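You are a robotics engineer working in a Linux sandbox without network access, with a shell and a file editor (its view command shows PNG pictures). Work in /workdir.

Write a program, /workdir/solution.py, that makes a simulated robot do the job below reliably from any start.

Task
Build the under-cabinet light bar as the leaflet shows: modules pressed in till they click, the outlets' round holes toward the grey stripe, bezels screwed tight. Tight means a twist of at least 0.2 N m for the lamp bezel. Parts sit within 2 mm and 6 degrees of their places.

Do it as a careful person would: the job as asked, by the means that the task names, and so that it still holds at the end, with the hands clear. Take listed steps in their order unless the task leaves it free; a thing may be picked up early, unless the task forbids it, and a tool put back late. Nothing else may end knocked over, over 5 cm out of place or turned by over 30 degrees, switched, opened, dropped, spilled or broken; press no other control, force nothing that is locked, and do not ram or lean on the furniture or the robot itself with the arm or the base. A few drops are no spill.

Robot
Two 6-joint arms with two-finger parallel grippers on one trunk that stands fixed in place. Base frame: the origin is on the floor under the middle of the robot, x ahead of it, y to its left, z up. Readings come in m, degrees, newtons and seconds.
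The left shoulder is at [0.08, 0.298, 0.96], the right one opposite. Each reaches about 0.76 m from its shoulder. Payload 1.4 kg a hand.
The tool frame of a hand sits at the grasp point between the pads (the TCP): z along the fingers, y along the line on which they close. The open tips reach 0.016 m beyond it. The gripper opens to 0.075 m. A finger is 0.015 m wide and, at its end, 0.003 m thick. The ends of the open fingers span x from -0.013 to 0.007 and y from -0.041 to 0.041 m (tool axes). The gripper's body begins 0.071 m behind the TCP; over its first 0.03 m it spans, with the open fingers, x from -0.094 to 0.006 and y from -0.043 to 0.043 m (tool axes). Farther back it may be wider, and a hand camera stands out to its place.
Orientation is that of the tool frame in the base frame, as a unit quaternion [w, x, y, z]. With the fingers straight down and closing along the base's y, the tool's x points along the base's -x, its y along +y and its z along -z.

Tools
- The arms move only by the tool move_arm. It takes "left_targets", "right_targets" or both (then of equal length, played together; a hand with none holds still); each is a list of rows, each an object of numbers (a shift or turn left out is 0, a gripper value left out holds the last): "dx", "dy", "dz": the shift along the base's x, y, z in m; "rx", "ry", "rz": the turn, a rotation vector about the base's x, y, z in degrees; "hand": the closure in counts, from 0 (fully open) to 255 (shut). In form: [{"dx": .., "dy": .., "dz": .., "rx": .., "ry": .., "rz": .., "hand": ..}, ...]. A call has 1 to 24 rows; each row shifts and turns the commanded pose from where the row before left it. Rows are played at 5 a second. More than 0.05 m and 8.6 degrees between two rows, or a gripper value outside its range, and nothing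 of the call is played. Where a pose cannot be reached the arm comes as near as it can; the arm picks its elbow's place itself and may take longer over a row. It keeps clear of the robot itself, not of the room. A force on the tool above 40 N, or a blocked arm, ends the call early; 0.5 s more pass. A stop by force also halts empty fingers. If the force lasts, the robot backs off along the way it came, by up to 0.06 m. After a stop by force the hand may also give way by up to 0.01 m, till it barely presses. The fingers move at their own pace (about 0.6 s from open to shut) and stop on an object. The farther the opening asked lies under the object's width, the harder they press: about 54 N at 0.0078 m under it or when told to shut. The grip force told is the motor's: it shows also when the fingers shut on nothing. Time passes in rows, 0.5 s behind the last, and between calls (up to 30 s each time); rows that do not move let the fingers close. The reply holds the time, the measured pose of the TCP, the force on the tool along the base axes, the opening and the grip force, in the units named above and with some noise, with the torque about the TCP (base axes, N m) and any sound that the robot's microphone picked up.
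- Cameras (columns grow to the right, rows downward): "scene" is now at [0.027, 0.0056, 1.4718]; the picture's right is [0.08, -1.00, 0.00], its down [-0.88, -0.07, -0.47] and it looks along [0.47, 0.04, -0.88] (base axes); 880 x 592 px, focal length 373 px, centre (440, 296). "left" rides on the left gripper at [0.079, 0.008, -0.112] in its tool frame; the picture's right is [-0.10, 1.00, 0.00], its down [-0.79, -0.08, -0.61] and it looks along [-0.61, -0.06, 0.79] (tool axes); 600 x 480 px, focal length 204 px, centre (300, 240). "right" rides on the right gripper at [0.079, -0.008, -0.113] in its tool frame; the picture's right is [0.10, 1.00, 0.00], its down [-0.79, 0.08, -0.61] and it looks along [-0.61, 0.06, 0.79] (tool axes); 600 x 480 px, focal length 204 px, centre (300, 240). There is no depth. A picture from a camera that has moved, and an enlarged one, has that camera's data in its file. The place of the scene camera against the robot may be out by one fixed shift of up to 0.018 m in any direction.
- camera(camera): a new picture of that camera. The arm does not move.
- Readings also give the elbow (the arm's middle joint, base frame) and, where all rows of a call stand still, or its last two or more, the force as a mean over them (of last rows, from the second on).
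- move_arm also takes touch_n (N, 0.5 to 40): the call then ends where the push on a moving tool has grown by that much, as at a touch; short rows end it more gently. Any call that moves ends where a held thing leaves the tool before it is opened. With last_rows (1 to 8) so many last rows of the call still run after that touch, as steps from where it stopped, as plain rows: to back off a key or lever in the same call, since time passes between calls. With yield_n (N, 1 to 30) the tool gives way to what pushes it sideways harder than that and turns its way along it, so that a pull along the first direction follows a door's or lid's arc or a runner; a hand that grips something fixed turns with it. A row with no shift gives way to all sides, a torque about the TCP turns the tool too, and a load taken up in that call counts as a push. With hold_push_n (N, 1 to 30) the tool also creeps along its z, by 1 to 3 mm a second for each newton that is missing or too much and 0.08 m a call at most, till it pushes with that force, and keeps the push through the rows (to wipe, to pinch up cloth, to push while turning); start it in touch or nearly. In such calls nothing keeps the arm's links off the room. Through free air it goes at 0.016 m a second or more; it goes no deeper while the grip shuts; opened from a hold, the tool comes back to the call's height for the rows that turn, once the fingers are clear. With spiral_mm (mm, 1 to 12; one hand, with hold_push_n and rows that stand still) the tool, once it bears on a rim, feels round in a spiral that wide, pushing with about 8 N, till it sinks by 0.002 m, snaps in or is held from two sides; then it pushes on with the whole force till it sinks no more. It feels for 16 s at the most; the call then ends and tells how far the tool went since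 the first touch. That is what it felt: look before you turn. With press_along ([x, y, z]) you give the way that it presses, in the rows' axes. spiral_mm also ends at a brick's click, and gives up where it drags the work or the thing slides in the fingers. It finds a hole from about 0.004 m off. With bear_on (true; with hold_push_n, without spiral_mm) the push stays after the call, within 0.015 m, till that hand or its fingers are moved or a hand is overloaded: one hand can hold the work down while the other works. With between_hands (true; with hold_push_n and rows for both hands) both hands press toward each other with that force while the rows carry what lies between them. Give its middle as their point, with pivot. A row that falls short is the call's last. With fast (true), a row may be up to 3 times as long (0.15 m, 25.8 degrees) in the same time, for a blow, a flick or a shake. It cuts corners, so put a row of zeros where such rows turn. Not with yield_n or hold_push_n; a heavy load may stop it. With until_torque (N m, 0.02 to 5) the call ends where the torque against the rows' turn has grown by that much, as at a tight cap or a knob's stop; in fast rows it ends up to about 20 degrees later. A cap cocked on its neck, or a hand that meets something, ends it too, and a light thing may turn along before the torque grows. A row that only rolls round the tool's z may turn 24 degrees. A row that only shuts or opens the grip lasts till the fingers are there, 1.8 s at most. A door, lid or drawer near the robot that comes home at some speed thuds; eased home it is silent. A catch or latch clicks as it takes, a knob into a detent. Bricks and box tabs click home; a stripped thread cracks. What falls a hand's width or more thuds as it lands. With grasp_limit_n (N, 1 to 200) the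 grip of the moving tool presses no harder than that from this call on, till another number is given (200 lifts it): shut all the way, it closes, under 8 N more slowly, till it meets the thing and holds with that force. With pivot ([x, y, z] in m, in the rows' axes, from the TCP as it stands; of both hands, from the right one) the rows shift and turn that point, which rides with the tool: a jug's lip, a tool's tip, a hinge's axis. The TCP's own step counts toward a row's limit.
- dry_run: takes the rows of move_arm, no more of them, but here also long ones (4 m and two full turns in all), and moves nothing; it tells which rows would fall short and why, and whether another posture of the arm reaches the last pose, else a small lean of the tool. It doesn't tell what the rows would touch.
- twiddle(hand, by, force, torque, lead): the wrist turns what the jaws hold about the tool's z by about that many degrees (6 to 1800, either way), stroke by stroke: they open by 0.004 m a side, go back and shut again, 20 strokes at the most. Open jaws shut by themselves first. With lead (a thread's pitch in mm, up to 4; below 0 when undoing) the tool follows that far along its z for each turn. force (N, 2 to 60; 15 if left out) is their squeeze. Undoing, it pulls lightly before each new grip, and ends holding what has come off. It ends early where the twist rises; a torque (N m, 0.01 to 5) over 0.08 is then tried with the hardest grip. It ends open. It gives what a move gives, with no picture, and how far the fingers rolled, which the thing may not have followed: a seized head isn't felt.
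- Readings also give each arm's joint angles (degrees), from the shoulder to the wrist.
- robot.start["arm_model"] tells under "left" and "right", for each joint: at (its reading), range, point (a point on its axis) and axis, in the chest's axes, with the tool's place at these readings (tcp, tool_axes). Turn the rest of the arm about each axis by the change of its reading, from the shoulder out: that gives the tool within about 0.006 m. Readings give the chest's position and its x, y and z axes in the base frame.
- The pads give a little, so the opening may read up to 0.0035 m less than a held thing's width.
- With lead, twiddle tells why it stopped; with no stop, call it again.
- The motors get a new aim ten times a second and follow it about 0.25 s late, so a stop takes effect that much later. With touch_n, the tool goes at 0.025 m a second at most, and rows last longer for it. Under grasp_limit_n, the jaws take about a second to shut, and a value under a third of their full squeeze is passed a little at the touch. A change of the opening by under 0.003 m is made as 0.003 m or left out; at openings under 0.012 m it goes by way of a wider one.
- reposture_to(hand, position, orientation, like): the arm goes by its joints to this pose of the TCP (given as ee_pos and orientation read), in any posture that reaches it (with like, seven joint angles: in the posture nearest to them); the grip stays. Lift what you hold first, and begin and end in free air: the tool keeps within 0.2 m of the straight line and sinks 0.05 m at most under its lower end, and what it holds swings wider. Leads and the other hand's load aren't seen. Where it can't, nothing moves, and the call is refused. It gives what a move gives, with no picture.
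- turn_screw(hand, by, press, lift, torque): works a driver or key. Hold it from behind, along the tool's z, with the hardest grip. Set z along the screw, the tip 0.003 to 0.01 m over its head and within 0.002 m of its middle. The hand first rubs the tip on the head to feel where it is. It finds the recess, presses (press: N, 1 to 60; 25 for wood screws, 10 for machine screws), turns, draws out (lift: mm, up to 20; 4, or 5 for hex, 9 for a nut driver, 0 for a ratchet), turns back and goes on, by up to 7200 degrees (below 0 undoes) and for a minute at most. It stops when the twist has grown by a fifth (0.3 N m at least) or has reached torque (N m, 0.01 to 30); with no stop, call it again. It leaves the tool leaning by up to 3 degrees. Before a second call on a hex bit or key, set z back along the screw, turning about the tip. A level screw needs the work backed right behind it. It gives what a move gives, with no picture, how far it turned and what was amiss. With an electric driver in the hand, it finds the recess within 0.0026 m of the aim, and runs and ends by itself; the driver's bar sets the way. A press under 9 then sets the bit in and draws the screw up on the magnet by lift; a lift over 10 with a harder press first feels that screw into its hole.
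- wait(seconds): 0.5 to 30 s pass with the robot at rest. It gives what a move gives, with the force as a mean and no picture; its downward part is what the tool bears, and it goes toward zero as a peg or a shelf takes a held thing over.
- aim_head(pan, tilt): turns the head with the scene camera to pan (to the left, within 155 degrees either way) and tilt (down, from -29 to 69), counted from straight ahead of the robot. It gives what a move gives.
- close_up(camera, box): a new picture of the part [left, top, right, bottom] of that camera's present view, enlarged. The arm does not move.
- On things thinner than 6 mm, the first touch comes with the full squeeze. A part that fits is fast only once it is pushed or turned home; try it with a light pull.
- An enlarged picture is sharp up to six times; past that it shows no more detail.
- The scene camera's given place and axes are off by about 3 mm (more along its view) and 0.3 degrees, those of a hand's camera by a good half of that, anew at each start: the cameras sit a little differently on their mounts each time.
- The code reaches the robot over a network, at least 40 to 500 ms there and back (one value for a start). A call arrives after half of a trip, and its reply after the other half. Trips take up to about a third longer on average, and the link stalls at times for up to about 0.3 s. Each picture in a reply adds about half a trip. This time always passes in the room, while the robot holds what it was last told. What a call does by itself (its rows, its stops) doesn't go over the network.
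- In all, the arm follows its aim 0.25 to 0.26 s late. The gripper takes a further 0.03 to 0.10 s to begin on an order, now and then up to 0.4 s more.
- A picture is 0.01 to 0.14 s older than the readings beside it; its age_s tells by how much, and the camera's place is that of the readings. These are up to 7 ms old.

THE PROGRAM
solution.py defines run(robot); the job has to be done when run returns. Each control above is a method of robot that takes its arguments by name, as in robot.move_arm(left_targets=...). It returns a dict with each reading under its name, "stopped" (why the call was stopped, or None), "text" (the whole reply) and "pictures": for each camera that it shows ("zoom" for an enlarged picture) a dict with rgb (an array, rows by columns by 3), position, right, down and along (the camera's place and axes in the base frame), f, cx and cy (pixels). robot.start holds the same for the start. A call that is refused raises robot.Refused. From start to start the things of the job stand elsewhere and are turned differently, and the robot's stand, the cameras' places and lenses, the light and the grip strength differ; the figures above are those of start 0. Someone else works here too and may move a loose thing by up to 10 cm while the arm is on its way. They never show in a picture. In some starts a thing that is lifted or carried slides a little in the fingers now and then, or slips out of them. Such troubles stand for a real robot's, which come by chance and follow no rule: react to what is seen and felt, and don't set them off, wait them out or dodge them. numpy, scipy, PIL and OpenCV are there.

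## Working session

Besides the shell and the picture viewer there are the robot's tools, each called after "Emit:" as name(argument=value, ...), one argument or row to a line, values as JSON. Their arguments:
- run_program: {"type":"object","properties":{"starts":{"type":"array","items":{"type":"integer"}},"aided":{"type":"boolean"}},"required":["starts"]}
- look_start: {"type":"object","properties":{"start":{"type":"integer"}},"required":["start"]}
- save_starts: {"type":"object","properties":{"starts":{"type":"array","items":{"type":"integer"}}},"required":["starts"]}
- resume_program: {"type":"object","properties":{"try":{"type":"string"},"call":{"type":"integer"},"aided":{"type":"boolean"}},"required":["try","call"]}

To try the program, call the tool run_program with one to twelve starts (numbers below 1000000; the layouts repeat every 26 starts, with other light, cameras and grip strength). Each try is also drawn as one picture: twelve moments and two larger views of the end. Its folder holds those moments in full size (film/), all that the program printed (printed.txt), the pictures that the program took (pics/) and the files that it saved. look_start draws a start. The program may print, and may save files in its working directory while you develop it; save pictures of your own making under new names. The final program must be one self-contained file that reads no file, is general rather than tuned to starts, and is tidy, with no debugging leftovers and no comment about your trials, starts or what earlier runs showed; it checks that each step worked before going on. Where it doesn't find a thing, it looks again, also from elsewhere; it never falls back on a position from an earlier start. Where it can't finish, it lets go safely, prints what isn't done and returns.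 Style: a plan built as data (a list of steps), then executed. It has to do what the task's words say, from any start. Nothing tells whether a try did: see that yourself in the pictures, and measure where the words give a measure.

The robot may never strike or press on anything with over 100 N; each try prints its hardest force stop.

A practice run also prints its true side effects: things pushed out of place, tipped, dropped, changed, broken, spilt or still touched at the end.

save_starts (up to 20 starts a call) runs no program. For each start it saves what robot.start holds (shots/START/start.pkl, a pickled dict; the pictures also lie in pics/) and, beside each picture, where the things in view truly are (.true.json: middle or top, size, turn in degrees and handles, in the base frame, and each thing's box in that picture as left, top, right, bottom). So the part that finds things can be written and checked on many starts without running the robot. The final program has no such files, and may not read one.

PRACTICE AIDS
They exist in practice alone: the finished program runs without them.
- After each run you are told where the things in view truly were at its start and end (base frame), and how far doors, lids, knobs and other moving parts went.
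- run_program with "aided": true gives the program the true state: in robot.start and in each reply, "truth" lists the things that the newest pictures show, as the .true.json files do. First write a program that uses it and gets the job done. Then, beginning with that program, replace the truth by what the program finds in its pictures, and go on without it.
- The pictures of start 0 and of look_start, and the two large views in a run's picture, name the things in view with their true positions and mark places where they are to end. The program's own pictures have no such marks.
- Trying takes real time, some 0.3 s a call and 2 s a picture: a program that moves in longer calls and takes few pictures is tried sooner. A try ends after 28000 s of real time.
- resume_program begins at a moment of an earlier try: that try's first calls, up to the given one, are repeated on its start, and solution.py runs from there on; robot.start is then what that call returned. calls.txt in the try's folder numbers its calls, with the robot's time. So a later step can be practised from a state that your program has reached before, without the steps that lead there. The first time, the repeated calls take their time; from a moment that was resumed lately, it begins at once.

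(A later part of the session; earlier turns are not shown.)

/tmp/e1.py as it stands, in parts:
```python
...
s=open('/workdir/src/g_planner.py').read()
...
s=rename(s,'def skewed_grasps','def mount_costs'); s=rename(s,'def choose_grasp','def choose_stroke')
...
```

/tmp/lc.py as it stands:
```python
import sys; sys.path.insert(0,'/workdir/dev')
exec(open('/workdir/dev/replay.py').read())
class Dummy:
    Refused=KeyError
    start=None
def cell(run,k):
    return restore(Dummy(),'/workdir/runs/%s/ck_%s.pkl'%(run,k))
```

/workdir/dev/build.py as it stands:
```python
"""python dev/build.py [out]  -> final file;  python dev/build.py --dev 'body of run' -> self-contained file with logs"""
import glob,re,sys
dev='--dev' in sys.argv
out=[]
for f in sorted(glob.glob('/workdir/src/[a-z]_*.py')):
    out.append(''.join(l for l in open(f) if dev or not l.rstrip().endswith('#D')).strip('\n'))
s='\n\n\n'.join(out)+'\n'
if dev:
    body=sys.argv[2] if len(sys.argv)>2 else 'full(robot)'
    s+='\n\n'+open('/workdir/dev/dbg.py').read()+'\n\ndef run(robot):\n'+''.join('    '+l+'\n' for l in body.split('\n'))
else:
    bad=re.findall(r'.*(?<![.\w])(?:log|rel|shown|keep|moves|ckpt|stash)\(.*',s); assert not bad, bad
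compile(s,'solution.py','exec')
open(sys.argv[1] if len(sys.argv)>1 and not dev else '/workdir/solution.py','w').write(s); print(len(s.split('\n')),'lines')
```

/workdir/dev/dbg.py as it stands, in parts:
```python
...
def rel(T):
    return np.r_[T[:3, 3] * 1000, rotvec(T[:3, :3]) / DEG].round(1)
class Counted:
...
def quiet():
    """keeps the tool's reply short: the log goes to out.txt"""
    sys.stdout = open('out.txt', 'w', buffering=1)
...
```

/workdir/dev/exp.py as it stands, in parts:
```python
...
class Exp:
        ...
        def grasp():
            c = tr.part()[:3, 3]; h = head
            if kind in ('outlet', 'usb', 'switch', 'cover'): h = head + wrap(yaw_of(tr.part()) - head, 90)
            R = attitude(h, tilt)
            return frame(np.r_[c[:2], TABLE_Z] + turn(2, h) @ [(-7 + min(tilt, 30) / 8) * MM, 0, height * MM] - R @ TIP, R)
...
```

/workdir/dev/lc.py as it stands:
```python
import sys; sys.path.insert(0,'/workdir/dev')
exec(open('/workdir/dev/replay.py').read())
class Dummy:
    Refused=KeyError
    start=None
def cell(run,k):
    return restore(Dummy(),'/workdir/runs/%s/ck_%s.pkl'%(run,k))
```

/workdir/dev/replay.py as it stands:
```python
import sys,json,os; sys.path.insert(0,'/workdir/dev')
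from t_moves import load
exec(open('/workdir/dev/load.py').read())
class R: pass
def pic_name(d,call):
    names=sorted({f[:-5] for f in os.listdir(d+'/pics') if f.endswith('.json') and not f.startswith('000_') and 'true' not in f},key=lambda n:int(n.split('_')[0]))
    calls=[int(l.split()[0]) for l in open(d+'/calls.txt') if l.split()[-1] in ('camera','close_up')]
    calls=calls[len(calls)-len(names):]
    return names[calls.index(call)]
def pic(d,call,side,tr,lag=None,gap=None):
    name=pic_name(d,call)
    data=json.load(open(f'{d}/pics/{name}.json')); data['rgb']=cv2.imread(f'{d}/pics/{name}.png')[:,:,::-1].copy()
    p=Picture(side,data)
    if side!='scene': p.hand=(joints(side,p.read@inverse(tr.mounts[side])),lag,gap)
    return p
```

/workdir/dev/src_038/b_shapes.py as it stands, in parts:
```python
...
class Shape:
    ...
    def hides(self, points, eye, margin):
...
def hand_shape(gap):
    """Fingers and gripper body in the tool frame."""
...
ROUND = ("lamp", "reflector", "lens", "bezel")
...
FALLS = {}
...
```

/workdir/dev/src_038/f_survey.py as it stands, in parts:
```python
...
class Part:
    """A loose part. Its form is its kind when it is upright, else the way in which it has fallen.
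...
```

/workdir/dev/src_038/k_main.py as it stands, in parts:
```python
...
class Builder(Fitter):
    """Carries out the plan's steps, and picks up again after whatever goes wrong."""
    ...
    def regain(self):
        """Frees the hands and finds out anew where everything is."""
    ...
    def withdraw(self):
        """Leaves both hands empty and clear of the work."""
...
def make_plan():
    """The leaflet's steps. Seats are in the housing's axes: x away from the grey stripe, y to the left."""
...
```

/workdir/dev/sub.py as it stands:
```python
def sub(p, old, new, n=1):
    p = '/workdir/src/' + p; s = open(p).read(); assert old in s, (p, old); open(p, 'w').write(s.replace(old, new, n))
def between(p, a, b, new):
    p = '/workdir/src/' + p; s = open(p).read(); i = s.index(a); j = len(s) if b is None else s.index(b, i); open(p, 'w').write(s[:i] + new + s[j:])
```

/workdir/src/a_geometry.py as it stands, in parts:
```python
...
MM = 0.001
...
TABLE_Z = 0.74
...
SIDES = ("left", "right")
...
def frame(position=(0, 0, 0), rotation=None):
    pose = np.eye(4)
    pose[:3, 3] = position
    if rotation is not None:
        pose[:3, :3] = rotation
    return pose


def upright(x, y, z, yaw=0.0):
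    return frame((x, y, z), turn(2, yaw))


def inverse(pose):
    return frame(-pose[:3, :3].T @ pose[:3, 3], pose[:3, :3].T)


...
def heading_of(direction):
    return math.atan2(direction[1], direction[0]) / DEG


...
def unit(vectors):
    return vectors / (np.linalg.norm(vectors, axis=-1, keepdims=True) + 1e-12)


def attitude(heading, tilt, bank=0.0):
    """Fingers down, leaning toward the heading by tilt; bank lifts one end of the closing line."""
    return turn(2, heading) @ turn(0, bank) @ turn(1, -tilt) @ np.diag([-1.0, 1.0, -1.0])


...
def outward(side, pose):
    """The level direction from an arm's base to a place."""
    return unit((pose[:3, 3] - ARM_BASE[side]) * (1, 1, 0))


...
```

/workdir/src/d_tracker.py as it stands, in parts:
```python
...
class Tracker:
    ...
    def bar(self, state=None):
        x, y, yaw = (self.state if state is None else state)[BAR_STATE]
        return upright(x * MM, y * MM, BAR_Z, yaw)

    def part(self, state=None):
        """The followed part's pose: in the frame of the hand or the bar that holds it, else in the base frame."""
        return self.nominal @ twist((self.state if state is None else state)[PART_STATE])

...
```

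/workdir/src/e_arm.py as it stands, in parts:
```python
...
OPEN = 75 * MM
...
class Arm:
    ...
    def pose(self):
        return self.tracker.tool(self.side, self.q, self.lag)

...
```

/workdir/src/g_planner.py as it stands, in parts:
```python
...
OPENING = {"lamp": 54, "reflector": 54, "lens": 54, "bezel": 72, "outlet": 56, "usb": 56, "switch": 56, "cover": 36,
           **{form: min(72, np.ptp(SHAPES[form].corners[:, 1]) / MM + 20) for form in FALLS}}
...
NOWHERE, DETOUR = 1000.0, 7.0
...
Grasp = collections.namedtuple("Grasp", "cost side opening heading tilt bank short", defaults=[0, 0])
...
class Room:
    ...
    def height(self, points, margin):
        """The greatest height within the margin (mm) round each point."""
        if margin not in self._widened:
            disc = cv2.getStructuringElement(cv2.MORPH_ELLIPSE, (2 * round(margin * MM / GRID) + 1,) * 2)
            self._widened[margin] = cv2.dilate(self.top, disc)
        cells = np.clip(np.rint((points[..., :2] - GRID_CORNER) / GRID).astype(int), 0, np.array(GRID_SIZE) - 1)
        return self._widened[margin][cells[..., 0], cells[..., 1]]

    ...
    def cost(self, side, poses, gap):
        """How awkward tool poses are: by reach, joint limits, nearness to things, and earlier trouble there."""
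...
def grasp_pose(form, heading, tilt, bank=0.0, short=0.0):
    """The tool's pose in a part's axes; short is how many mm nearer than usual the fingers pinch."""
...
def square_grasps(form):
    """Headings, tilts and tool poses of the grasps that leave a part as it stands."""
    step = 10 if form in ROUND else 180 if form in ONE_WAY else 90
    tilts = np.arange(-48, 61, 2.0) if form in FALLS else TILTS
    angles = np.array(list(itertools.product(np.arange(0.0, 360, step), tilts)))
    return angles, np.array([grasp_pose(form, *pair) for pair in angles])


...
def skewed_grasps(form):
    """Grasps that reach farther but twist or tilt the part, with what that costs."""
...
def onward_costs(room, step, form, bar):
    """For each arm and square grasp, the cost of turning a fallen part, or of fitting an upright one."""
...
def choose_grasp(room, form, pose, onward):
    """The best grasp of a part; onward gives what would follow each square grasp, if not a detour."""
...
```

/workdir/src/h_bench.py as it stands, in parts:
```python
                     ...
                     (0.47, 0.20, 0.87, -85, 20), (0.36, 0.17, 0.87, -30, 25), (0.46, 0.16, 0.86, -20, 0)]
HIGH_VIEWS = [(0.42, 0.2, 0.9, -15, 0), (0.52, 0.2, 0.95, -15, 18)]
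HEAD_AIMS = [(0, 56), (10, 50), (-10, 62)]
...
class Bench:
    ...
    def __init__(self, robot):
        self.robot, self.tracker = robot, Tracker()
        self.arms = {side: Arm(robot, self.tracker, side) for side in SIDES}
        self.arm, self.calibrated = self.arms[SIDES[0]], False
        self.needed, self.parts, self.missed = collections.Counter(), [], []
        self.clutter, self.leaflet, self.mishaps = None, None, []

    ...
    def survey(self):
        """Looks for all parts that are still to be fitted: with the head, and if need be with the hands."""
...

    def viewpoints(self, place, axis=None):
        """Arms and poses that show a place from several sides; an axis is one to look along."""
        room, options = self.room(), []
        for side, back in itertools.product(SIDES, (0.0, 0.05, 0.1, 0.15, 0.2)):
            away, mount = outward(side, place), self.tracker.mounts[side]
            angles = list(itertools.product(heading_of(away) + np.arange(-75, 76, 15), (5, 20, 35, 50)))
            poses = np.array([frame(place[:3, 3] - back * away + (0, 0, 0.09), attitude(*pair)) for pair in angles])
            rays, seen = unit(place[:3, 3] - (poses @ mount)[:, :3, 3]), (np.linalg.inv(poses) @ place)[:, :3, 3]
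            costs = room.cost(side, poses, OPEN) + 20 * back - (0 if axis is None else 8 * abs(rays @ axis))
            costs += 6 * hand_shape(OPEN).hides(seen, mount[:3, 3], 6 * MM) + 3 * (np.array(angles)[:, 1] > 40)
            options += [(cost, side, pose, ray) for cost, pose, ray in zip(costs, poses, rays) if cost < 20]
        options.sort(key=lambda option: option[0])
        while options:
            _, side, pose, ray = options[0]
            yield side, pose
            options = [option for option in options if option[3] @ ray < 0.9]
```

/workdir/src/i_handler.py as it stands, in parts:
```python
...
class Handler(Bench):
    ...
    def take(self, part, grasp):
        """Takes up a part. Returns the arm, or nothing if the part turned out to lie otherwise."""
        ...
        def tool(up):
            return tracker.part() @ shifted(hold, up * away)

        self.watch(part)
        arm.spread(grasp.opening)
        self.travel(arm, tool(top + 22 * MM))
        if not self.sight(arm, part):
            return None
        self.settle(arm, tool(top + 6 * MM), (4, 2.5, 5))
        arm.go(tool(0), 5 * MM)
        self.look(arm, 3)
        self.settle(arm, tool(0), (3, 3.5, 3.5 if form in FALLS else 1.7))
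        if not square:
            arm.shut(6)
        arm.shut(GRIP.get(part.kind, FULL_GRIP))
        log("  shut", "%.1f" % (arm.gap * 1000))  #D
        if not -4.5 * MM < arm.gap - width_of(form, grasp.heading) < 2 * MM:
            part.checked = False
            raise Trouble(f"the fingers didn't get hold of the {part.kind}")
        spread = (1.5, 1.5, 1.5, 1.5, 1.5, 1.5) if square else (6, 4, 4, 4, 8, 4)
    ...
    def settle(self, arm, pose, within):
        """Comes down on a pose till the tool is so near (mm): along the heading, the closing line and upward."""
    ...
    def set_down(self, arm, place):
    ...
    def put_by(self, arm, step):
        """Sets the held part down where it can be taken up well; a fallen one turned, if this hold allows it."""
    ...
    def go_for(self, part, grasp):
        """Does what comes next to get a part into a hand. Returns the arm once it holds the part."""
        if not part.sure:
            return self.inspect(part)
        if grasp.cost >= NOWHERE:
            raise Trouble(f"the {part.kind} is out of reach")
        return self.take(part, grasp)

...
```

```bash
cd /workdir && ls runs/038_start63 | head -50; grep -n "lens" runs/038_start63/out.txt | tail -30 | cut -c1-220
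```

```text
calls.txt
ck_0.pkl
ck_1.pkl
ck_10.pkl
ck_11.pkl
ck_12.pkl
ck_13.pkl
ck_14.pkl
ck_2.pkl
ck_3.pkl
ck_4.pkl
ck_5.pkl
ck_6.pkl
ck_7.pkl
ck_8.pkl
ck_9.pkl
ck_t1.pkl
ck_t10.pkl
ck_t11.pkl
ck_t12.pkl
ck_t13.pkl
ck_t14.pkl
ck_t15.pkl
ck_t16.pkl
ck_t2.pkl
ck_t3.pkl
ck_t4.pkl
ck_t5.pkl
ck_t6.pkl
ck_t7.pkl
ck_t8.pkl
ck_t9.pkl
exam_0785.pkl
exam_0804.pkl
exam_0823.pkl
exam_0888.pkl
exam_0905.pkl
exam_0922.pkl
exam_0928.pkl
exam_0945.pkl
exam_0962.pkl
exam_0979.pkl
exam_0996.pkl
exam_1013.pkl
exam_1030.pkl
film
film.png
fits
moves.pkl
out.txt
689: 992 survey 4 lens(202,-143)! bezel(541,-340) bezel(283,124) bezel(566,256)
695: 992 survey 1 lens(507,-339)! bezel(541,-340) bezel(283,124) bezel(566,256)
696: 992 ===== right lens
697: 992 choose lens [ 507.7 -339.3  180. ] right [  4.3  54.  180.   36.    0. ]
698: 996   examine lens [ 507.7 -339.3  180. ] 0.00 0.26 -9.7
699: 996   examine lens [ 530.7 -328.8  180. ] 0.25 0.25 -10.7
700: 996   examine lens on its side [ 521.8 -358.2   54. ] 0.32 0.27 -10.5
701: 996   examine lens upside down [ 525.7 -347.8  180. ] 0.21 0.26 -11.7
703:right lens: the lens isn't where it was
706:1009 survey 4 lens(202,-143)! bezel(541,-340) bezel(283,124) bezel(566,256)
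712:1009 survey 1 lens(510,-327)! bezel(541,-340) bezel(283,124) bezel(566,256)
713:1009 ===== right lens
714:1009 choose lens [ 510.6 -327.   180. ] right [  3.5  54.  160.   30.    0. ]
715:1013   examine lens [ 510.6 -327.   180. ] 0.00 0.30 -4.1
716:1013   examine lens [ 509.6 -344.5  180. ] 0.31 0.22 -14.4
717:1013   examine lens on its side [ 501.6 -335.9   -3.5] 0.33 0.37 6.1
718:1013   examine lens upside down [ 513.1 -328.5  180. ] 0.25 0.24 -15.6
720:right lens: the lens isn't where it was
723:1026 survey 4 lens(202,-143)! bezel(541,-340) bezel(283,124) bezel(566,256)
729:1026 survey 1 lens(510,-327)! bezel(541,-340) bezel(283,124) bezel(566,256)
730:1026 ===== right lens
731:1026 choose lens [ 510.1 -327.3  180. ] right [  3.2  54.  160.   27.    0. ]
732:1030   examine lens [ 510.1 -327.3  180. ] 0.00 0.29 -6.0
733:1030   examine lens [ 527.6 -349.3  180. ] 0.31 0.29 -5.4
734:1030   examine lens on its side [ 481.5 -316.1  126. ] 0.28 0.20 -18.1
735:1030   examine lens upside down [ 529.1 -349.3  180. ] 0.25 0.27 -10.0
737:right lens: the lens isn't where it was
740:1043 survey 4 lens(202,-143)! bezel(541,-340) bezel(282,123) bezel(566,256)
775:1069 ===== right lens
776:right lens: no lens was found
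```

View /workdir/start0/pics/000_scene.png

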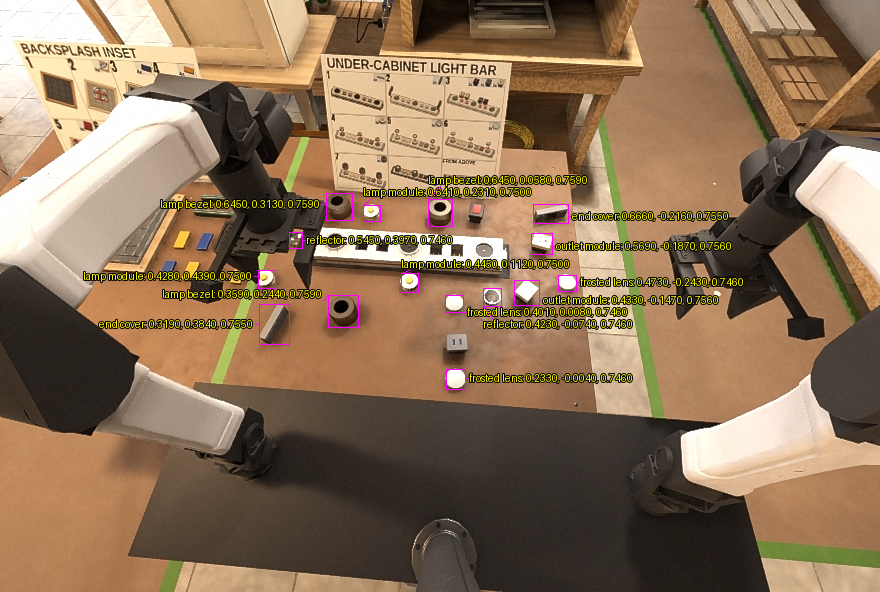

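```bash
cd /workdir && cat > /tmp/t_near.py <<'E'
exec(open('/workdir/dev/lc.py').read())
def log(*a): pass
c=cell('038_start63','t3'); bar=c.tracker.bar(); c.mishaps=[]
print([(p.form,rel(p.pose)[:2]) for p in c.parts])
step=next(s for s in c.plan if s.name=='right lens')
for kind in ('lens','outlet','bezel','cover'):
  step=next(s for s in c.plan if s.kind==kind)
  for x,y in ((0.233,0),(0.202,-0.144),(0.2,0),(0.19,-0.05),(0.18,0.1),(0.2,-0.25),(0.17,0)):
    p=Part(kind,upright(x,y,TABLE_Z,20),checked=True); c.parts=[p]
    room=c.room(without=p)
    g=choose_grasp(room,p.form,p.pose,onward_costs(room,step,p.form,bar))
    v=[(s,(pose@c.tracker.mounts[s])[:3,3].round(2)) for s,pose in itertools.islice(c.viewpoints(p.pose),3)]
    print(kind,x,y,g.side,np.array([g.cost,*g[3:]]),*['%s %.2f %.2f %.2f'%(s[0],*e) for s,e in v],sep=' | ')
E
python /tmp/t_near.py
```

```text
[('lens', array([ 217.7, -143.6])), ('bezel', array([ 540.9, -339.4])), ('bezel', array([283.7, 125.3])), ('bezel', array([566.6, 258. ]))]
lens | 0.233 | 0 | left | [  3.2 280.  -12.    0.    0. ] | l 0.16 0.05 0.93 | r 0.16 -0.05 0.94 | l 0.33 0.09 0.88
lens | 0.202 | -0.144 | left | [  8.4 180.   45.    0.    0. ] | r 0.11 -0.16 0.94
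lens | 0.2 | 0 | left | [ 14.1 202.5  51.   -3.3   0. ] | l 0.11 0.02 0.93
lens | 0.19 | -0.05 | left | [ 17.  187.5  51.   -3.3   2.7]
lens | 0.18 | 0.1 | right | [ 23.1 142.5  48.    6.7   8. ]
lens | 0.2 | -0.25 | left | [ 13.6 202.5  51.   -3.3   0. ] | r 0.11 -0.27 0.94
lens | 0.17 | 0 | left | [1004.4   20.    15.     0.     0. ]
outlet | 0.233 | 0 | left | [  9.5 270.   -9.    0.    0. ] | l 0.16 0.05 0.93 | r 0.16 -0.05 0.94 | l 0.33 0.09 0.88
outlet | 0.202 | -0.144 | left | [ 11.4 180.   45.    0.    0. ] | r 0.11 -0.16 0.94
outlet | 0.2 | 0 | left | [ 18.  187.5  45.   -5.    3.7] | l 0.11 0.02 0.93
outlet | 0.19 | -0.05 | left | [ 20.9 180.   45.  -10.    3.7]
outlet | 0.18 | 0.1 | right | [ 29.2 142.5  46.5  10.   11. ]
outlet | 0.2 | -0.25 | left | [ 17.4 195.   57.    0.    3.7] | r 0.11 -0.27 0.94
outlet | 0.17 | 0 | left | [1010.  180.   42.    0.    0.]
bezel | 0.233 | 0 | left | [  1.7 280.  -12.    0.    0. ] | l 0.16 0.05 0.93 | r 0.16 -0.05 0.94 | l 0.33 0.09 0.88
bezel | 0.202 | -0.144 | left | [  6.9 180.   45.    0.    0. ] | r 0.11 -0.16 0.94
bezel | 0.2 | 0 | right | [ 15.  120.   55.5   5.    3.7] | l 0.11 0.02 0.93
bezel | 0.19 | -0.05 | left | [ 18.3 187.5  51.  -10.    7.3]
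bezel | 0.18 | 0.1 | right | [ 23.9 142.5  46.5  10.   11. ]
bezel | 0.2 | -0.25 | left | [ 14.5 195.   57.    0.    3.7] | r 0.11 -0.27 0.94
bezel | 0.17 | 0 | left | [1002.9   20.    15.     0.     0. ]
cover | 0.233 | 0 | left | [ 11.  210.   30.  -11.7   0. ] | l 0.16 0.05 0.93 | r 0.16 -0.05 0.94 | l 0.33 0.09 0.88
cover | 0.202 | -0.144 | left | [ 12.3 180.   51.    0.    0. ] | r 0.11 -0.16 0.94
cover | 0.2 | 0 | left | [ 13.7 195.   46.5 -11.7   9. ] | l 0.11 0.02 0.93
cover | 0.19 | -0.05 | left | [ 14.7 187.5  49.5 -11.7   9. ]
cover | 0.18 | 0.1 | right | [ 20.3 135.   51.   11.7  18. ]
cover | 0.2 | -0.25 | left | [ 14.2 195.   54.    0.    9. ] | r 0.11 -0.27 0.94
cover | 0.17 | 0 | left | [ 22.7 187.5  45.  -23.3  27. ]
```

```bash
cd /workdir && grep -n "" runs/038_start63/out.txt | sed -n 560,660p | cut -c1-200 | grep -v "look\|stray?"; ls runs/038_start63/fits | awk -F_ '$1>770 && $1<830'
```

```text
562: 862 survey 0 bezel(540,-341) bezel(283,125) bezel(566,256)
563: 862 ===== right lens
564:right lens: no lens was found
565: 862 CKPT t6 t=1168
566: 872 head: bar 0.86 0.86 [526.5 -29.6   0. ] [526.5 -29.6   0. ]
567: 872 survey 4 lens(202,-143)! bezel(540,-341) bezel(283,125) bezel(566,256)
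573: 872 survey 0 bezel(540,-341) bezel(283,125) bezel(566,256)
574: 877 survey 1 bezel(540,-341) bezel(283,125) bezel(566,256)
580: 877 survey 0 bezel(540,-341) bezel(283,125) bezel(566,256)
581: 884 survey 1 bezel(540,-341) bezel(283,125) bezel(566,256)
587: 884 survey 1 lens(511,-325)! bezel(540,-341) bezel(283,125) bezel(566,256)
588: 884 ===== right lens
589: 884 choose lens [ 511.8 -325.5  180. ] right [  1.  54. 150.  24.   0.]
590: 888   examine lens [ 511.8 -325.5  180. ] 0.00 0.26 -9.7
591: 888   examine lens [ 507.3 -340.   180. ] 0.35 0.24 -11.8
592: 888   examine lens on its side [ 530.6 -303.6   96. ] 0.34 0.34 0.8
593: 888   examine lens upside down [ 508.8 -341.5  180. ] 0.27 0.26 -12.1
595:right lens: the lens isn't where it was
596: 890 CKPT t7 t=1224
597: 901 head: bar 0.87 0.87 [526.7 -29.6   0.1] [526.7 -29.6   0.1]
598: 901 survey 4 lens(202,-143)! bezel(540,-340) bezel(283,125) bezel(566,256)
604: 901 survey 1 lens(508,-339)! bezel(540,-340) bezel(283,125) bezel(566,256)
605: 901 ===== right lens
606: 901 choose lens [ 508.2 -339.8  180. ] right [  2.3  54.  180.   36.    0. ]
607: 905   examine lens [ 508.2 -339.8  180. ] 0.00 0.25 -11.2
608: 905   examine lens [ 508.7 -329.8  180. ] 0.33 0.25 -11.6
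609: 905   examine lens on its side [ 524.1 -369.1 -103. ] 0.42 0.42 13.3
610: 905   examine lens upside down [ 513.7 -327.3  180. ] 0.26 0.23 -16.8
612:right lens: the lens isn't where it was
613: 907 CKPT t8 t=1254
614: 918 head: bar 0.86 0.86 [526.7 -29.5   0.1] [526.7 -29.5   0.1]
615: 918 survey 4 lens(202,-143)! bezel(540,-340) bezel(283,125) bezel(566,256)
621: 918 survey 1 lens(506,-337)! bezel(540,-340) bezel(283,125) bezel(566,256)
622: 918 ===== right lens
623: 918 choose lens [ 506.2 -337.   180. ] right [  4.3  54.  180.   36.    0. ]
624: 922   examine lens [ 506.2 -337.   180. ] 0.00 0.28 -7.2
625: 922   examine lens [ 510.7 -343.   180. ] 0.35 0.28 -7.2
626: 922   examine lens on its side [ 515.6 -367.2 -107. ] 0.39 0.34 0.8
627: 922   examine lens upside down [ 513.2 -345.   180. ] 0.28 0.23 -16.8
629: 924   sighted lens on its side [ 0.9  7.9  0.1 -0.2 -1.4  2.2] facing 1.00
630: 928   examine lens on its side [ 523.2 -370.1 -103.4] 0.00 0.29 -6.6
631: 928   examine lens [ 539.  -351.9  180. ] 0.31 0.31 -3.5
632: 928   examine lens on its side [ 550.9 -370.4  -69.5] 0.38 0.31 -3.0
633: 928   examine lens upside down [ 541.  -351.4  180. ] 0.26 0.30 -4.6
635:right lens: the lens isn't where it was
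636: 930 CKPT t9 t=1291
637: 941 head: bar 0.86 0.86 [526.7 -29.7   0.1] [526.7 -29.7   0.1]
638: 941 survey 4 lens(202,-143)! bezel(540,-340) bezel(282,124) bezel(566,256)
644: 941 survey 1 lens(507,-339)! bezel(540,-340) bezel(282,124) bezel(566,256)
645: 941 ===== right lens
646: 941 choose lens [ 507.7 -339.7  180. ] right [  3.6  54.  180.   18.    0. ]
647: 945   examine lens [ 507.7 -339.7  180. ] 0.00 0.31 -3.2
648: 945   examine lens [ 510.2 -342.7  180. ] 0.33 0.27 -7.9
649: 945   examine lens on its side [ 525.6 -369.9 -107. ] 0.34 0.42 14.4
650: 945   examine lens upside down [ 514.2 -346.2  180. ] 0.26 0.27 -9.7
652:right lens: the lens isn't where it was
653: 947 CKPT t10 t=1321
654: 958 head: bar 0.86 0.86 [526.8 -29.8   0.1] [526.8 -29.8   0.1]
655: 958 survey 4 lens(202,-143)! bezel(540,-340) bezel(283,124) bezel(566,256)
0780_look.jpg
0787_look.jpg
0798_survey.jpg
0806_look.jpg
0819_survey.jpg
0825_look.jpg
```

```bash
cd /workdir && cat > /tmp/e1.py <<'E'
exec(open('/workdir/dev/sub.py').read())
between('h_bench.py','    def viewpoints(self, place, axis=None):','        options.sort(key=lambda option: option[0])',
'''    def viewpoints(self, place, axis=None):
        """Arms and poses that show a place from several sides; an axis is one to look along."""
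        room, options = self.room(), []
        for side, back in itertools.product(SIDES, (-0.08, -0.04, 0.0, 0.05, 0.1, 0.15, 0.2)):
            away, mount = outward(side, place), self.tracker.mounts[side]
            angles = np.array(list(itertools.product(heading_of(away) + np.arange(-90, 91, 15), (-10, 5, 20, 35, 50))))
            poses = np.array([frame(place[:3, 3] - back * away + (0, 0, 0.09), attitude(*pair)) for pair in angles])
            eyes, seen = poses @ mount, (np.linalg.inv(poses) @ place)[:, :3, 3]
            rays = unit(place[:3, 3] - eyes[:, :3, 3])
            sights = place[:3, 3] - np.arange(0.06, 0.18, 0.01)[:, None, None] * rays
            costs = room.cost(side, poses, OPEN) + 20 * abs(back) - (0 if axis is None else 8 * abs(rays @ axis))
            costs += 6 * hand_shape(OPEN).hides(seen, mount[:3, 3], 6 * MM) + 3 * (abs(angles[:, 1] - 20) > 20)
            costs += 8 * (room.height(sights, 4) > sights[..., 2]).any(0)
            costs += NOWHERE * ((rays * eyes[:, :3, 2]).sum(1) < 0.77)
            options += [(cost, side, pose, ray) for cost, pose, ray in zip(costs, poses, rays) if cost < 20]
''')
sub('h_bench.py','HIGH_VIEWS = [(0.42, 0.2, 0.9, -15, 0), (0.52, 0.2, 0.95, -15, 18)]','HIGH_VIEWS = [(0.42, 0.2, 0.9, -15, 0), (0.52, 0.2, 0.95, -15, 18), (0.3, 0.12, 0.92, -75, 10)]')
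sub('h_bench.py','collections.Counter(), [], []','collections.Counter(), [], collections.deque(maxlen=5)')
E
cat dev/sub.py; python /tmp/e1.py && sed -n 190,215p src/h_bench.py && python /tmp/t_near.py | head -8
```

```text
def sub(p, old, new, n=1):
    p = '/workdir/src/' + p; s = open(p).read(); assert old in s, (p, old); open(p, 'w').write(s.replace(old, new, n))
def between(p, a, b, new):
    p = '/workdir/src/' + p; s = open(p).read(); i = s.index(a); j = len(s) if b is None else s.index(b, i); open(p, 'w').write(s[:i] + new + s[j:])
        shown(tracker, pictures, share, housing, wide)  #D
        return pictures[-1], share, housing

    def viewpoints(self, place, axis=None):
        """Arms and poses that show a place from several sides; an axis is one to look along."""
        room, options = self.room(), []
        for side, back in itertools.product(SIDES, (-0.08, -0.04, 0.0, 0.05, 0.1, 0.15, 0.2)):
            away, mount = outward(side, place), self.tracker.mounts[side]
            angles = np.array(list(itertools.product(heading_of(away) + np.arange(-90, 91, 15), (-10, 5, 20, 35, 50))))
            poses = np.array([frame(place[:3, 3] - back * away + (0, 0, 0.09), attitude(*pair)) for pair in angles])
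            eyes, seen = poses @ mount, (np.linalg.inv(poses) @ place)[:, :3, 3]
            rays = unit(place[:3, 3] - eyes[:, :3, 3])
            sights = place[:3, 3] - np.arange(0.06, 0.18, 0.01)[:, None, None] * rays
            costs = room.cost(side, poses, OPEN) + 20 * abs(back) - (0 if axis is None else 8 * abs(rays @ axis))
            costs += 6 * hand_shape(OPEN).hides(seen, mount[:3, 3], 6 * MM) + 3 * (abs(angles[:, 1] - 20) > 20)
            costs += 8 * (room.height(sights, 4) > sights[..., 2]).any(0)
            costs += NOWHERE * ((rays * eyes[:, :3, 2]).sum(1) < 0.77)
            options += [(cost, side, pose, ray) for cost, pose, ray in zip(costs, poses, rays) if cost < 20]
        options.sort(key=lambda option: option[0])
        while options:
            _, side, pose, ray = options[0]
            yield side, pose
            options = [option for option in options if option[3] @ ray < 0.9]
[('lens', array([ 217.7, -143.6])), ('bezel', array([ 540.9, -339.4])), ('bezel', array([283.7, 125.3])), ('bezel', array([566.6, 258. ]))]
lens | 0.233 | 0 | left | [  3.2 280.  -12.    0.    0. ] | l 0.16 0.05 0.93 | r 0.16 -0.05 0.94 | l 0.33 0.09 0.88
lens | 0.202 | -0.144 | left | [  8.4 180.   45.    0.    0. ] | r 0.22 -0.17 0.94 | r 0.17 -0.07 0.94 | r 0.32 -0.18 0.91
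lens | 0.2 | 0 | left | [ 14.1 202.5  51.   -3.3   0. ] | r 0.34 -0.00 0.88 | l 0.16 -0.01 0.95 | r 0.15 0.10 0.94
lens | 0.19 | -0.05 | left | [ 17.  187.5  51.   -3.3   2.7] | r 0.33 -0.06 0.88 | r 0.17 -0.00 0.95 | l 0.13 -0.10 0.93
lens | 0.18 | 0.1 | right | [ 23.1 142.5  48.    6.7   8. ] | l 0.34 0.09 0.88 | l 0.17 0.07 0.95 | r 0.10 0.13 0.94
lens | 0.2 | -0.25 | left | [ 13.6 202.5  51.   -3.3   0. ] | r 0.17 -0.29 0.94 | r 0.18 -0.17 0.94 | r 0.27 -0.31 0.94
lens | 0.17 | 0 | left | [1004.4   20.    15.     0.     0. ] | l 0.11 -0.08 0.93 | r 0.11 0.08 0.94
```

```bash
cd /workdir && cat > /tmp/e2.py <<'E'
exec(open('/workdir/dev/sub.py').read())
sub('i_handler.py','self.settle(arm, tool(0), (3, 3.5, 3.5 if form in FALLS else 1.7))','self.settle(arm, tool(0), (1.5 if grasp.short else 3, 3.5, 3.5 if form in FALLS else 1.7))')
E
python /tmp/e2.py
cat > /tmp/body40.txt <<'E'
quiet(); c = Builder(Counted(robot), make_plan()); c.regain()
S = int(os.getcwd().split('start')[-1]); anyhow = dict.fromkeys(SIDES, 0)
def step_of(p): return next(s for s in reversed(c.plan) if s.kind == p.kind)
def attempt(name, f):
    log('#####', name)
    try:
        if not c.informed: c.regain()
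        f()
    except (Trouble, robot.Refused) as e:
        log('TROUBLE', e); c.informed = False; c.mishaps.append(c.arm.pose())
def best(p): return choose_grasp(c.room(p), p.form, p.pose, anyhow)
def bring(p, g=None):
    for _ in range(3):
        gg = g or best(p); log('grasp', p.form, rel(p.pose)[[0, 1, 5]], gg)
        arm = c.go_for(p, gg)
        if arm:
            log('held', rel(inverse(grasp_pose(p.form, gg.heading, gg.tilt)) @ inverse(c.tracker.part())))
            return c.put_by(arm, step_of(p))
def hardest():
    p = max(c.parts, key=lambda p: best(p).cost % 900); bring(p)
def shortest(kind):
    a, poses, price = skewed_grasps(kind); opts = []
    for p in c.parts:
        if p.kind != kind: continue
        for side in SIDES:
            op = OPENING[kind] * MM if kind in ROUND else OPEN
            cost = c.room(p).cost(side, p.pose @ poses, op) + price + 1000 * (a[:, 3] < a[:, 3].max() - .1) + abs(a[:, 1] - 60) / 2
            opts.append((Grasp(cost.min(), side, op, *a[cost.argmin()]), id(p), p))
    g, _, p = min(opts); bring(p, g)
def near():
    p = min((p for p in c.parts if p.kind == 'lens'), key=lambda p: p.pose[0, 3])
    a, poses = square_grasps('lens'); cost = c.room(p).cost('left', p.pose @ poses, .054) + 1000 * (a[:, 1] != 45)
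    arm = c.take(p, Grasp(0, 'left', .054, *a[cost.argmin()]))
    places = np.array([upright(.2, -.12, TABLE_Z, y) for y in range(0, 360, 5)])
    cost = c.room().cost('left', places @ inverse(c.tracker.part()), .054); log('near cost', cost.min())
    if cost.min() > 100: return c.put_by(arm, step_of(p))
    c.set_down(arm, places[cost.argmin()]); c.parts.remove(p); c.survey()
    bring(min((p for p in c.parts if p.kind == 'lens'), key=lambda p: p.pose[0, 3]))
if S == 0:
    attempt('near', near)
    for k in ('lens', 'bezel'): attempt(k, lambda: shortest(k))
elif S == 5:
    attempt('hardest', hardest)
    for k in ('reflector', 'lamp', 'outlet'): attempt(k, lambda: shortest(k))
else:
    for k in range(3): attempt('hardest', hardest)
    if S == 12: attempt('cover', lambda: shortest('cover'))
c.withdraw()
E
python dev/build.py --dev "$(cat /tmp/body40.txt)"
```

```text
2832 lines
```

Emit:
run_program(
  starts=[10,0,5,12],
)

```text
start 10: the program ran to its end; ended at 166 s after 88 calls; force stops 0; side effects: none; picture: runs/040_start10/film.png
truly, at the start (base frame, m): reflector middle [0.455, -0.077, 0.746], turned 36.0 degrees; frosted lens middle [0.679, -0.235, 0.746], turned 166.0 degrees; reflector middle [0.443, 0.024, 0.746], turned -179.0 degrees; frosted lens middle [0.376, -0.152, 0.746], turned -19.0 degrees; reflector middle [0.467, -0.24, 0.746], turned -130.0 degrees; frosted lens middle [0.458, -0.164, 0.746], turned -80.0 degrees; end cover middle [0.464, -0.347, 0.755], turned 137.0 degrees; end cover middle [0.353, 0.188, 0.755], turned -35.0 degrees; lamp module middle [0.433, 0.22, 0.75], turned -37.0 degrees; lamp bezel middle [0.764, 0.196, 0.759], turned -109.0 degrees; lamp module middle [0.328, 0.061,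 0.75], turned 130.0 degrees; lamp bezel middle [0.674, 0.088, 0.759], turned -80.0 degrees; lamp module middle [0.409, 0.368, 0.75], turned 167.0 degrees; lamp bezel middle [0.679, -0.004, 0.759], turned -75.0 degrees; outlet module middle [0.687, -0.093, 0.756], turned -111.0 degrees; outlet module middle [0.477, 0.096, 0.756], turned 141.0 degrees
truly, at the end (base frame, m): reflector middle [0.455, -0.077, 0.746], turned 36.0 degrees; frosted lens middle [0.679, -0.235, 0.746], turned 166.0 degrees; reflector middle [0.443, 0.024, 0.746], turned -179.0 degrees; frosted lens middle [0.376, -0.152, 0.746], turned -19.0 degrees; reflector middle [0.467, -0.24, 0.746], turned -130.0 degrees; frosted lens middle [0.458, -0.164, 0.746], turned -80.0 degrees; end cover middle [0.464, -0.347, 0.755], turned 137.0 degrees; end cover middle [0.353, 0.188, 0.755], turned -35.0 degrees; lamp module middle [0.433, 0.22, 0.75], turned -37.0 degrees; lamp bezel middle [0.785, 0.195, 0.759], turned -106.0 degrees; lamp module middle [0.328, 0.061, 0.75], turned 130.0 degrees; lamp bezel middle [0.674, 0.088, 0.759], turned -80.0 degrees; lamp module middle [0.409, 0.368, 0.75], turned 167.0 degrees; lamp bezel middle [0.679, -0.004, 0.759], turned -75.0 degrees; outlet module middle [0.687, -0.093, 0.756], turned -111.0 degrees; outlet module middle [0.477, 0.096, 0.756], turned 141.0 degrees

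start 0: the program ran to its end; ended at 196 s after 103 calls; force stops 0; side effects: none; picture: runs/040_start0/film.png
truly, at the start (base frame, m): reflector middle [0.64, 0.439, 0.746], turned 83.0 degrees; frosted lens middle [0.233, -0.004, 0.746], turned -53.0 degrees; reflector middle [0.545, 0.397, 0.746], turned 177.0 degrees; frosted lens middle [0.401, 0.008, 0.746], turned 61.0 degrees; reflector middle [0.423, -0.074, 0.746], turned 30.0 degrees; frosted lens middle [0.473, -0.243, 0.746], turned -138.0 degrees; end cover middle [0.666, -0.216, 0.755], turned 18.0 degrees; end cover middle [0.319, 0.384, 0.755], turned -103.0 degrees; lamp module middle [0.428, 0.439, 0.75], turned 69.0 degrees; lamp bezel middle [0.645, 0.313, 0.759], turned -62.0 degrees; lamp module middle [0.445, 0.112, 0.75], turned 93.0 degrees; lamp bezel middle [0.359, 0.244, 0.759], turned 144.0 degrees; lamp module middle [0.641, 0.231, 0.75], turned 41.0 degrees; lamp bezel middle [0.645, 0.058, 0.759], turned -21.0 degrees; outlet module middle [0.569, -0.187, 0.756], turned -15.0 degrees; outlet module middle [0.433, -0.147, 0.756], turned -127.0 degrees
truly, at the end (base frame, m): reflector middle [0.64, 0.439, 0.746], turned 83.0 degrees; frosted lens middle [0.354, -0.066, 0.746], turned 28.0 degrees; reflector middle [0.545, 0.397, 0.746], turned 177.0 degrees; frosted lens middle [0.401, 0.008, 0.746], turned 61.0 degrees; reflector middle [0.423, -0.074, 0.746], turned 30.0 degrees; frosted lens middle [0.488, -0.241, 0.746], turned -140.0 degrees; end cover middle [0.666, -0.216, 0.755], turned 18.0 degrees; end cover middle [0.319, 0.384, 0.755], turned -103.0 degrees; lamp module middle [0.428, 0.439, 0.75], turned 69.0 degrees; lamp bezel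 middle [0.645, 0.313, 0.759], turned -62.0 degrees; lamp module middle [0.445, 0.112, 0.75], turned 93.0 degrees; lamp bezel middle [0.369, 0.258, 0.759], turned 129.0 degrees; lamp module middle [0.641, 0.231, 0.75], turned 41.0 degrees; lamp bezel middle [0.645, 0.058, 0.759], turned -21.0 degrees; outlet module middle [0.569, -0.187, 0.756], turned -15.0 degrees; outlet module middle [0.433, -0.147, 0.756], turned -127.0 degrees

start 5: the program ran to its end; ended at 238 s after 132 calls; force stops 0; side effects: none; picture: runs/040_start5/film.png
truly, at the start (base frame, m): reflector middle [0.624, 0.109, 0.746], turned 134.0 degrees; frosted lens middle [0.768, -0.358, 0.746], turned 172.0 degrees; reflector middle [0.406, -0.002, 0.746], turned -128.0 degrees; frosted lens middle [0.377, -0.22, 0.746], turned -110.0 degrees; reflector middle [0.434, -0.151, 0.746], turned -90.0 degrees; frosted lens middle [0.647, -0.235, 0.746], turned -17.0 degrees; end cover middle [0.453, -0.385, 0.755], turned 8.0 degrees; end cover middle [0.579, 0.23, 0.755], turned 1.0 degrees; lamp module middle [0.328, 0.066, 0.75], turned -13.0 degrees; lamp bezel middle [0.731, 0.17, 0.759], turned 31.0 degrees; lamp module middle [0.451, -0.098, 0.75], turned -174.0 degrees; lamp bezel middle [0.623, -0.026, 0.759], turned -93.0 degrees; lamp module middle [0.305, 0.159, 0.75], turned -36.0 degrees; lamp bezel middle [0.633, -0.144, 0.759], turned -80.0 degrees; outlet module middle [0.357, -0.135, 0.756], turned 27.0 degrees; outlet module middle [0.649, -0.328, 0.756], turned 18.0 degrees
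truly, at the end (base frame, m): reflector middle [0.624, 0.109, 0.746], turned 134.0 degrees; frosted lens middle [0.769, -0.361, 0.746], turned 172.0 degrees; reflector middle [0.417, -0.012, 0.746], turned -151.0 degrees; frosted lens middle [0.377, -0.22, 0.746], turned -110.0 degrees; reflector middle [0.434, -0.151, 0.746], turned -90.0 degrees; frosted lens middle [0.647, -0.235, 0.746], turned -17.0 degrees; end cover middle [0.453, -0.385, 0.755], turned 8.0 degrees; end cover middle [0.579, 0.23, 0.755], turned 1.0 degrees; lamp module middle [0.338, 0.077, 0.75], turned -22.0 degrees; lamp bezel middle [0.731, 0.17, 0.759], turned 31.0 degrees; lamp module middle [0.451, -0.098, 0.75], turned -174.0 degrees; lamp bezel middle [0.623, -0.026, 0.759], turned -93.0 degrees; lamp module middle [0.305, 0.159, 0.75], turned -36.0 degrees; lamp bezel middle [0.633, -0.144, 0.759], turned -80.0 degrees; outlet module middle [0.301, -0.117, 0.756], turned -23.0 degrees; outlet module middle [0.649, -0.328, 0.756], turned 18.0 degrees

start 12: the program ran to its end; ended at 300 s after 143 calls; force stops 0; side effects: none; picture: runs/040_start12/film.png
truly, at the start (base frame, m): reflector middle [0.457, 0.201, 0.746], turned -100.0 degrees; frosted lens middle [0.702, -0.027, 0.746], turned -137.0 degrees; reflector middle [0.376, 0.439, 0.746], turned -98.0 degrees; frosted lens middle [0.666, -0.117, 0.746], turned -31.0 degrees; reflector middle [0.481, 0.053, 0.746], turned -179.0 degrees; frosted lens middle [0.523, -0.179, 0.746], turned 70.0 degrees; end cover middle [0.701, -0.187, 0.755], turned 101.0 degrees; end cover middle [0.562, 0.427, 0.755], turned 169.0 degrees; lamp module middle [0.438, 0.291, 0.75], turned -45.0 degrees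; lamp bezel middle [0.697, 0.281, 0.759], turned -131.0 degrees; lamp module middle [0.403, 0.14, 0.75], turned 14.0 degrees; lamp bezel middle [0.673, 0.433, 0.759], turned 62.0 degrees; lamp module middle [0.396, 0.021, 0.75], turned 90.0 degrees; lamp bezel middle [0.688, 0.103, 0.759], turned 23.0 degrees; outlet module middle [0.482, -0.001, 0.756], turned 95.0 degrees; outlet module middle [0.597, -0.209, 0.756], turned 71.0 degrees
truly, at the end (base frame, m): reflector middle [0.457, 0.201, 0.746], turned -100.0 degrees; frosted lens middle [0.318, -0.022, 0.746], turned -126.0 degrees; reflector middle [0.376, 0.439, 0.746], turned -98.0 degrees; frosted lens middle [0.666, -0.117, 0.746], turned -31.0 degrees; reflector middle [0.481, 0.053, 0.746], turned -179.0 degrees; frosted lens middle [0.523, -0.179, 0.746], turned 70.0 degrees; end cover middle [0.296, 0.287, 0.755], turned 160.0 degrees; end cover middle [0.318, 0.076, 0.755], turned 10.0 degrees; lamp module middle [0.438, 0.291, 0.75], turned -45.0 degrees; lamp bezel middle [0.697, 0.281, 0.759], turned -131.0 degrees; lamp module middle [0.403, 0.14, 0.75], turned 14.0 degrees; lamp bezel middle [0.673, 0.433, 0.759], turned 62.0 degrees; lamp module middle [0.396, 0.021, 0.75], turned 90.0 degrees; lamp bezel middle [0.445, -0.093, 0.759], turned 4.0 degrees; outlet module middle [0.482, -0.001, 0.756], turned 95.0 degrees; outlet module middle [0.597, -0.209, 0.756], turned 71.0 degrees
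```

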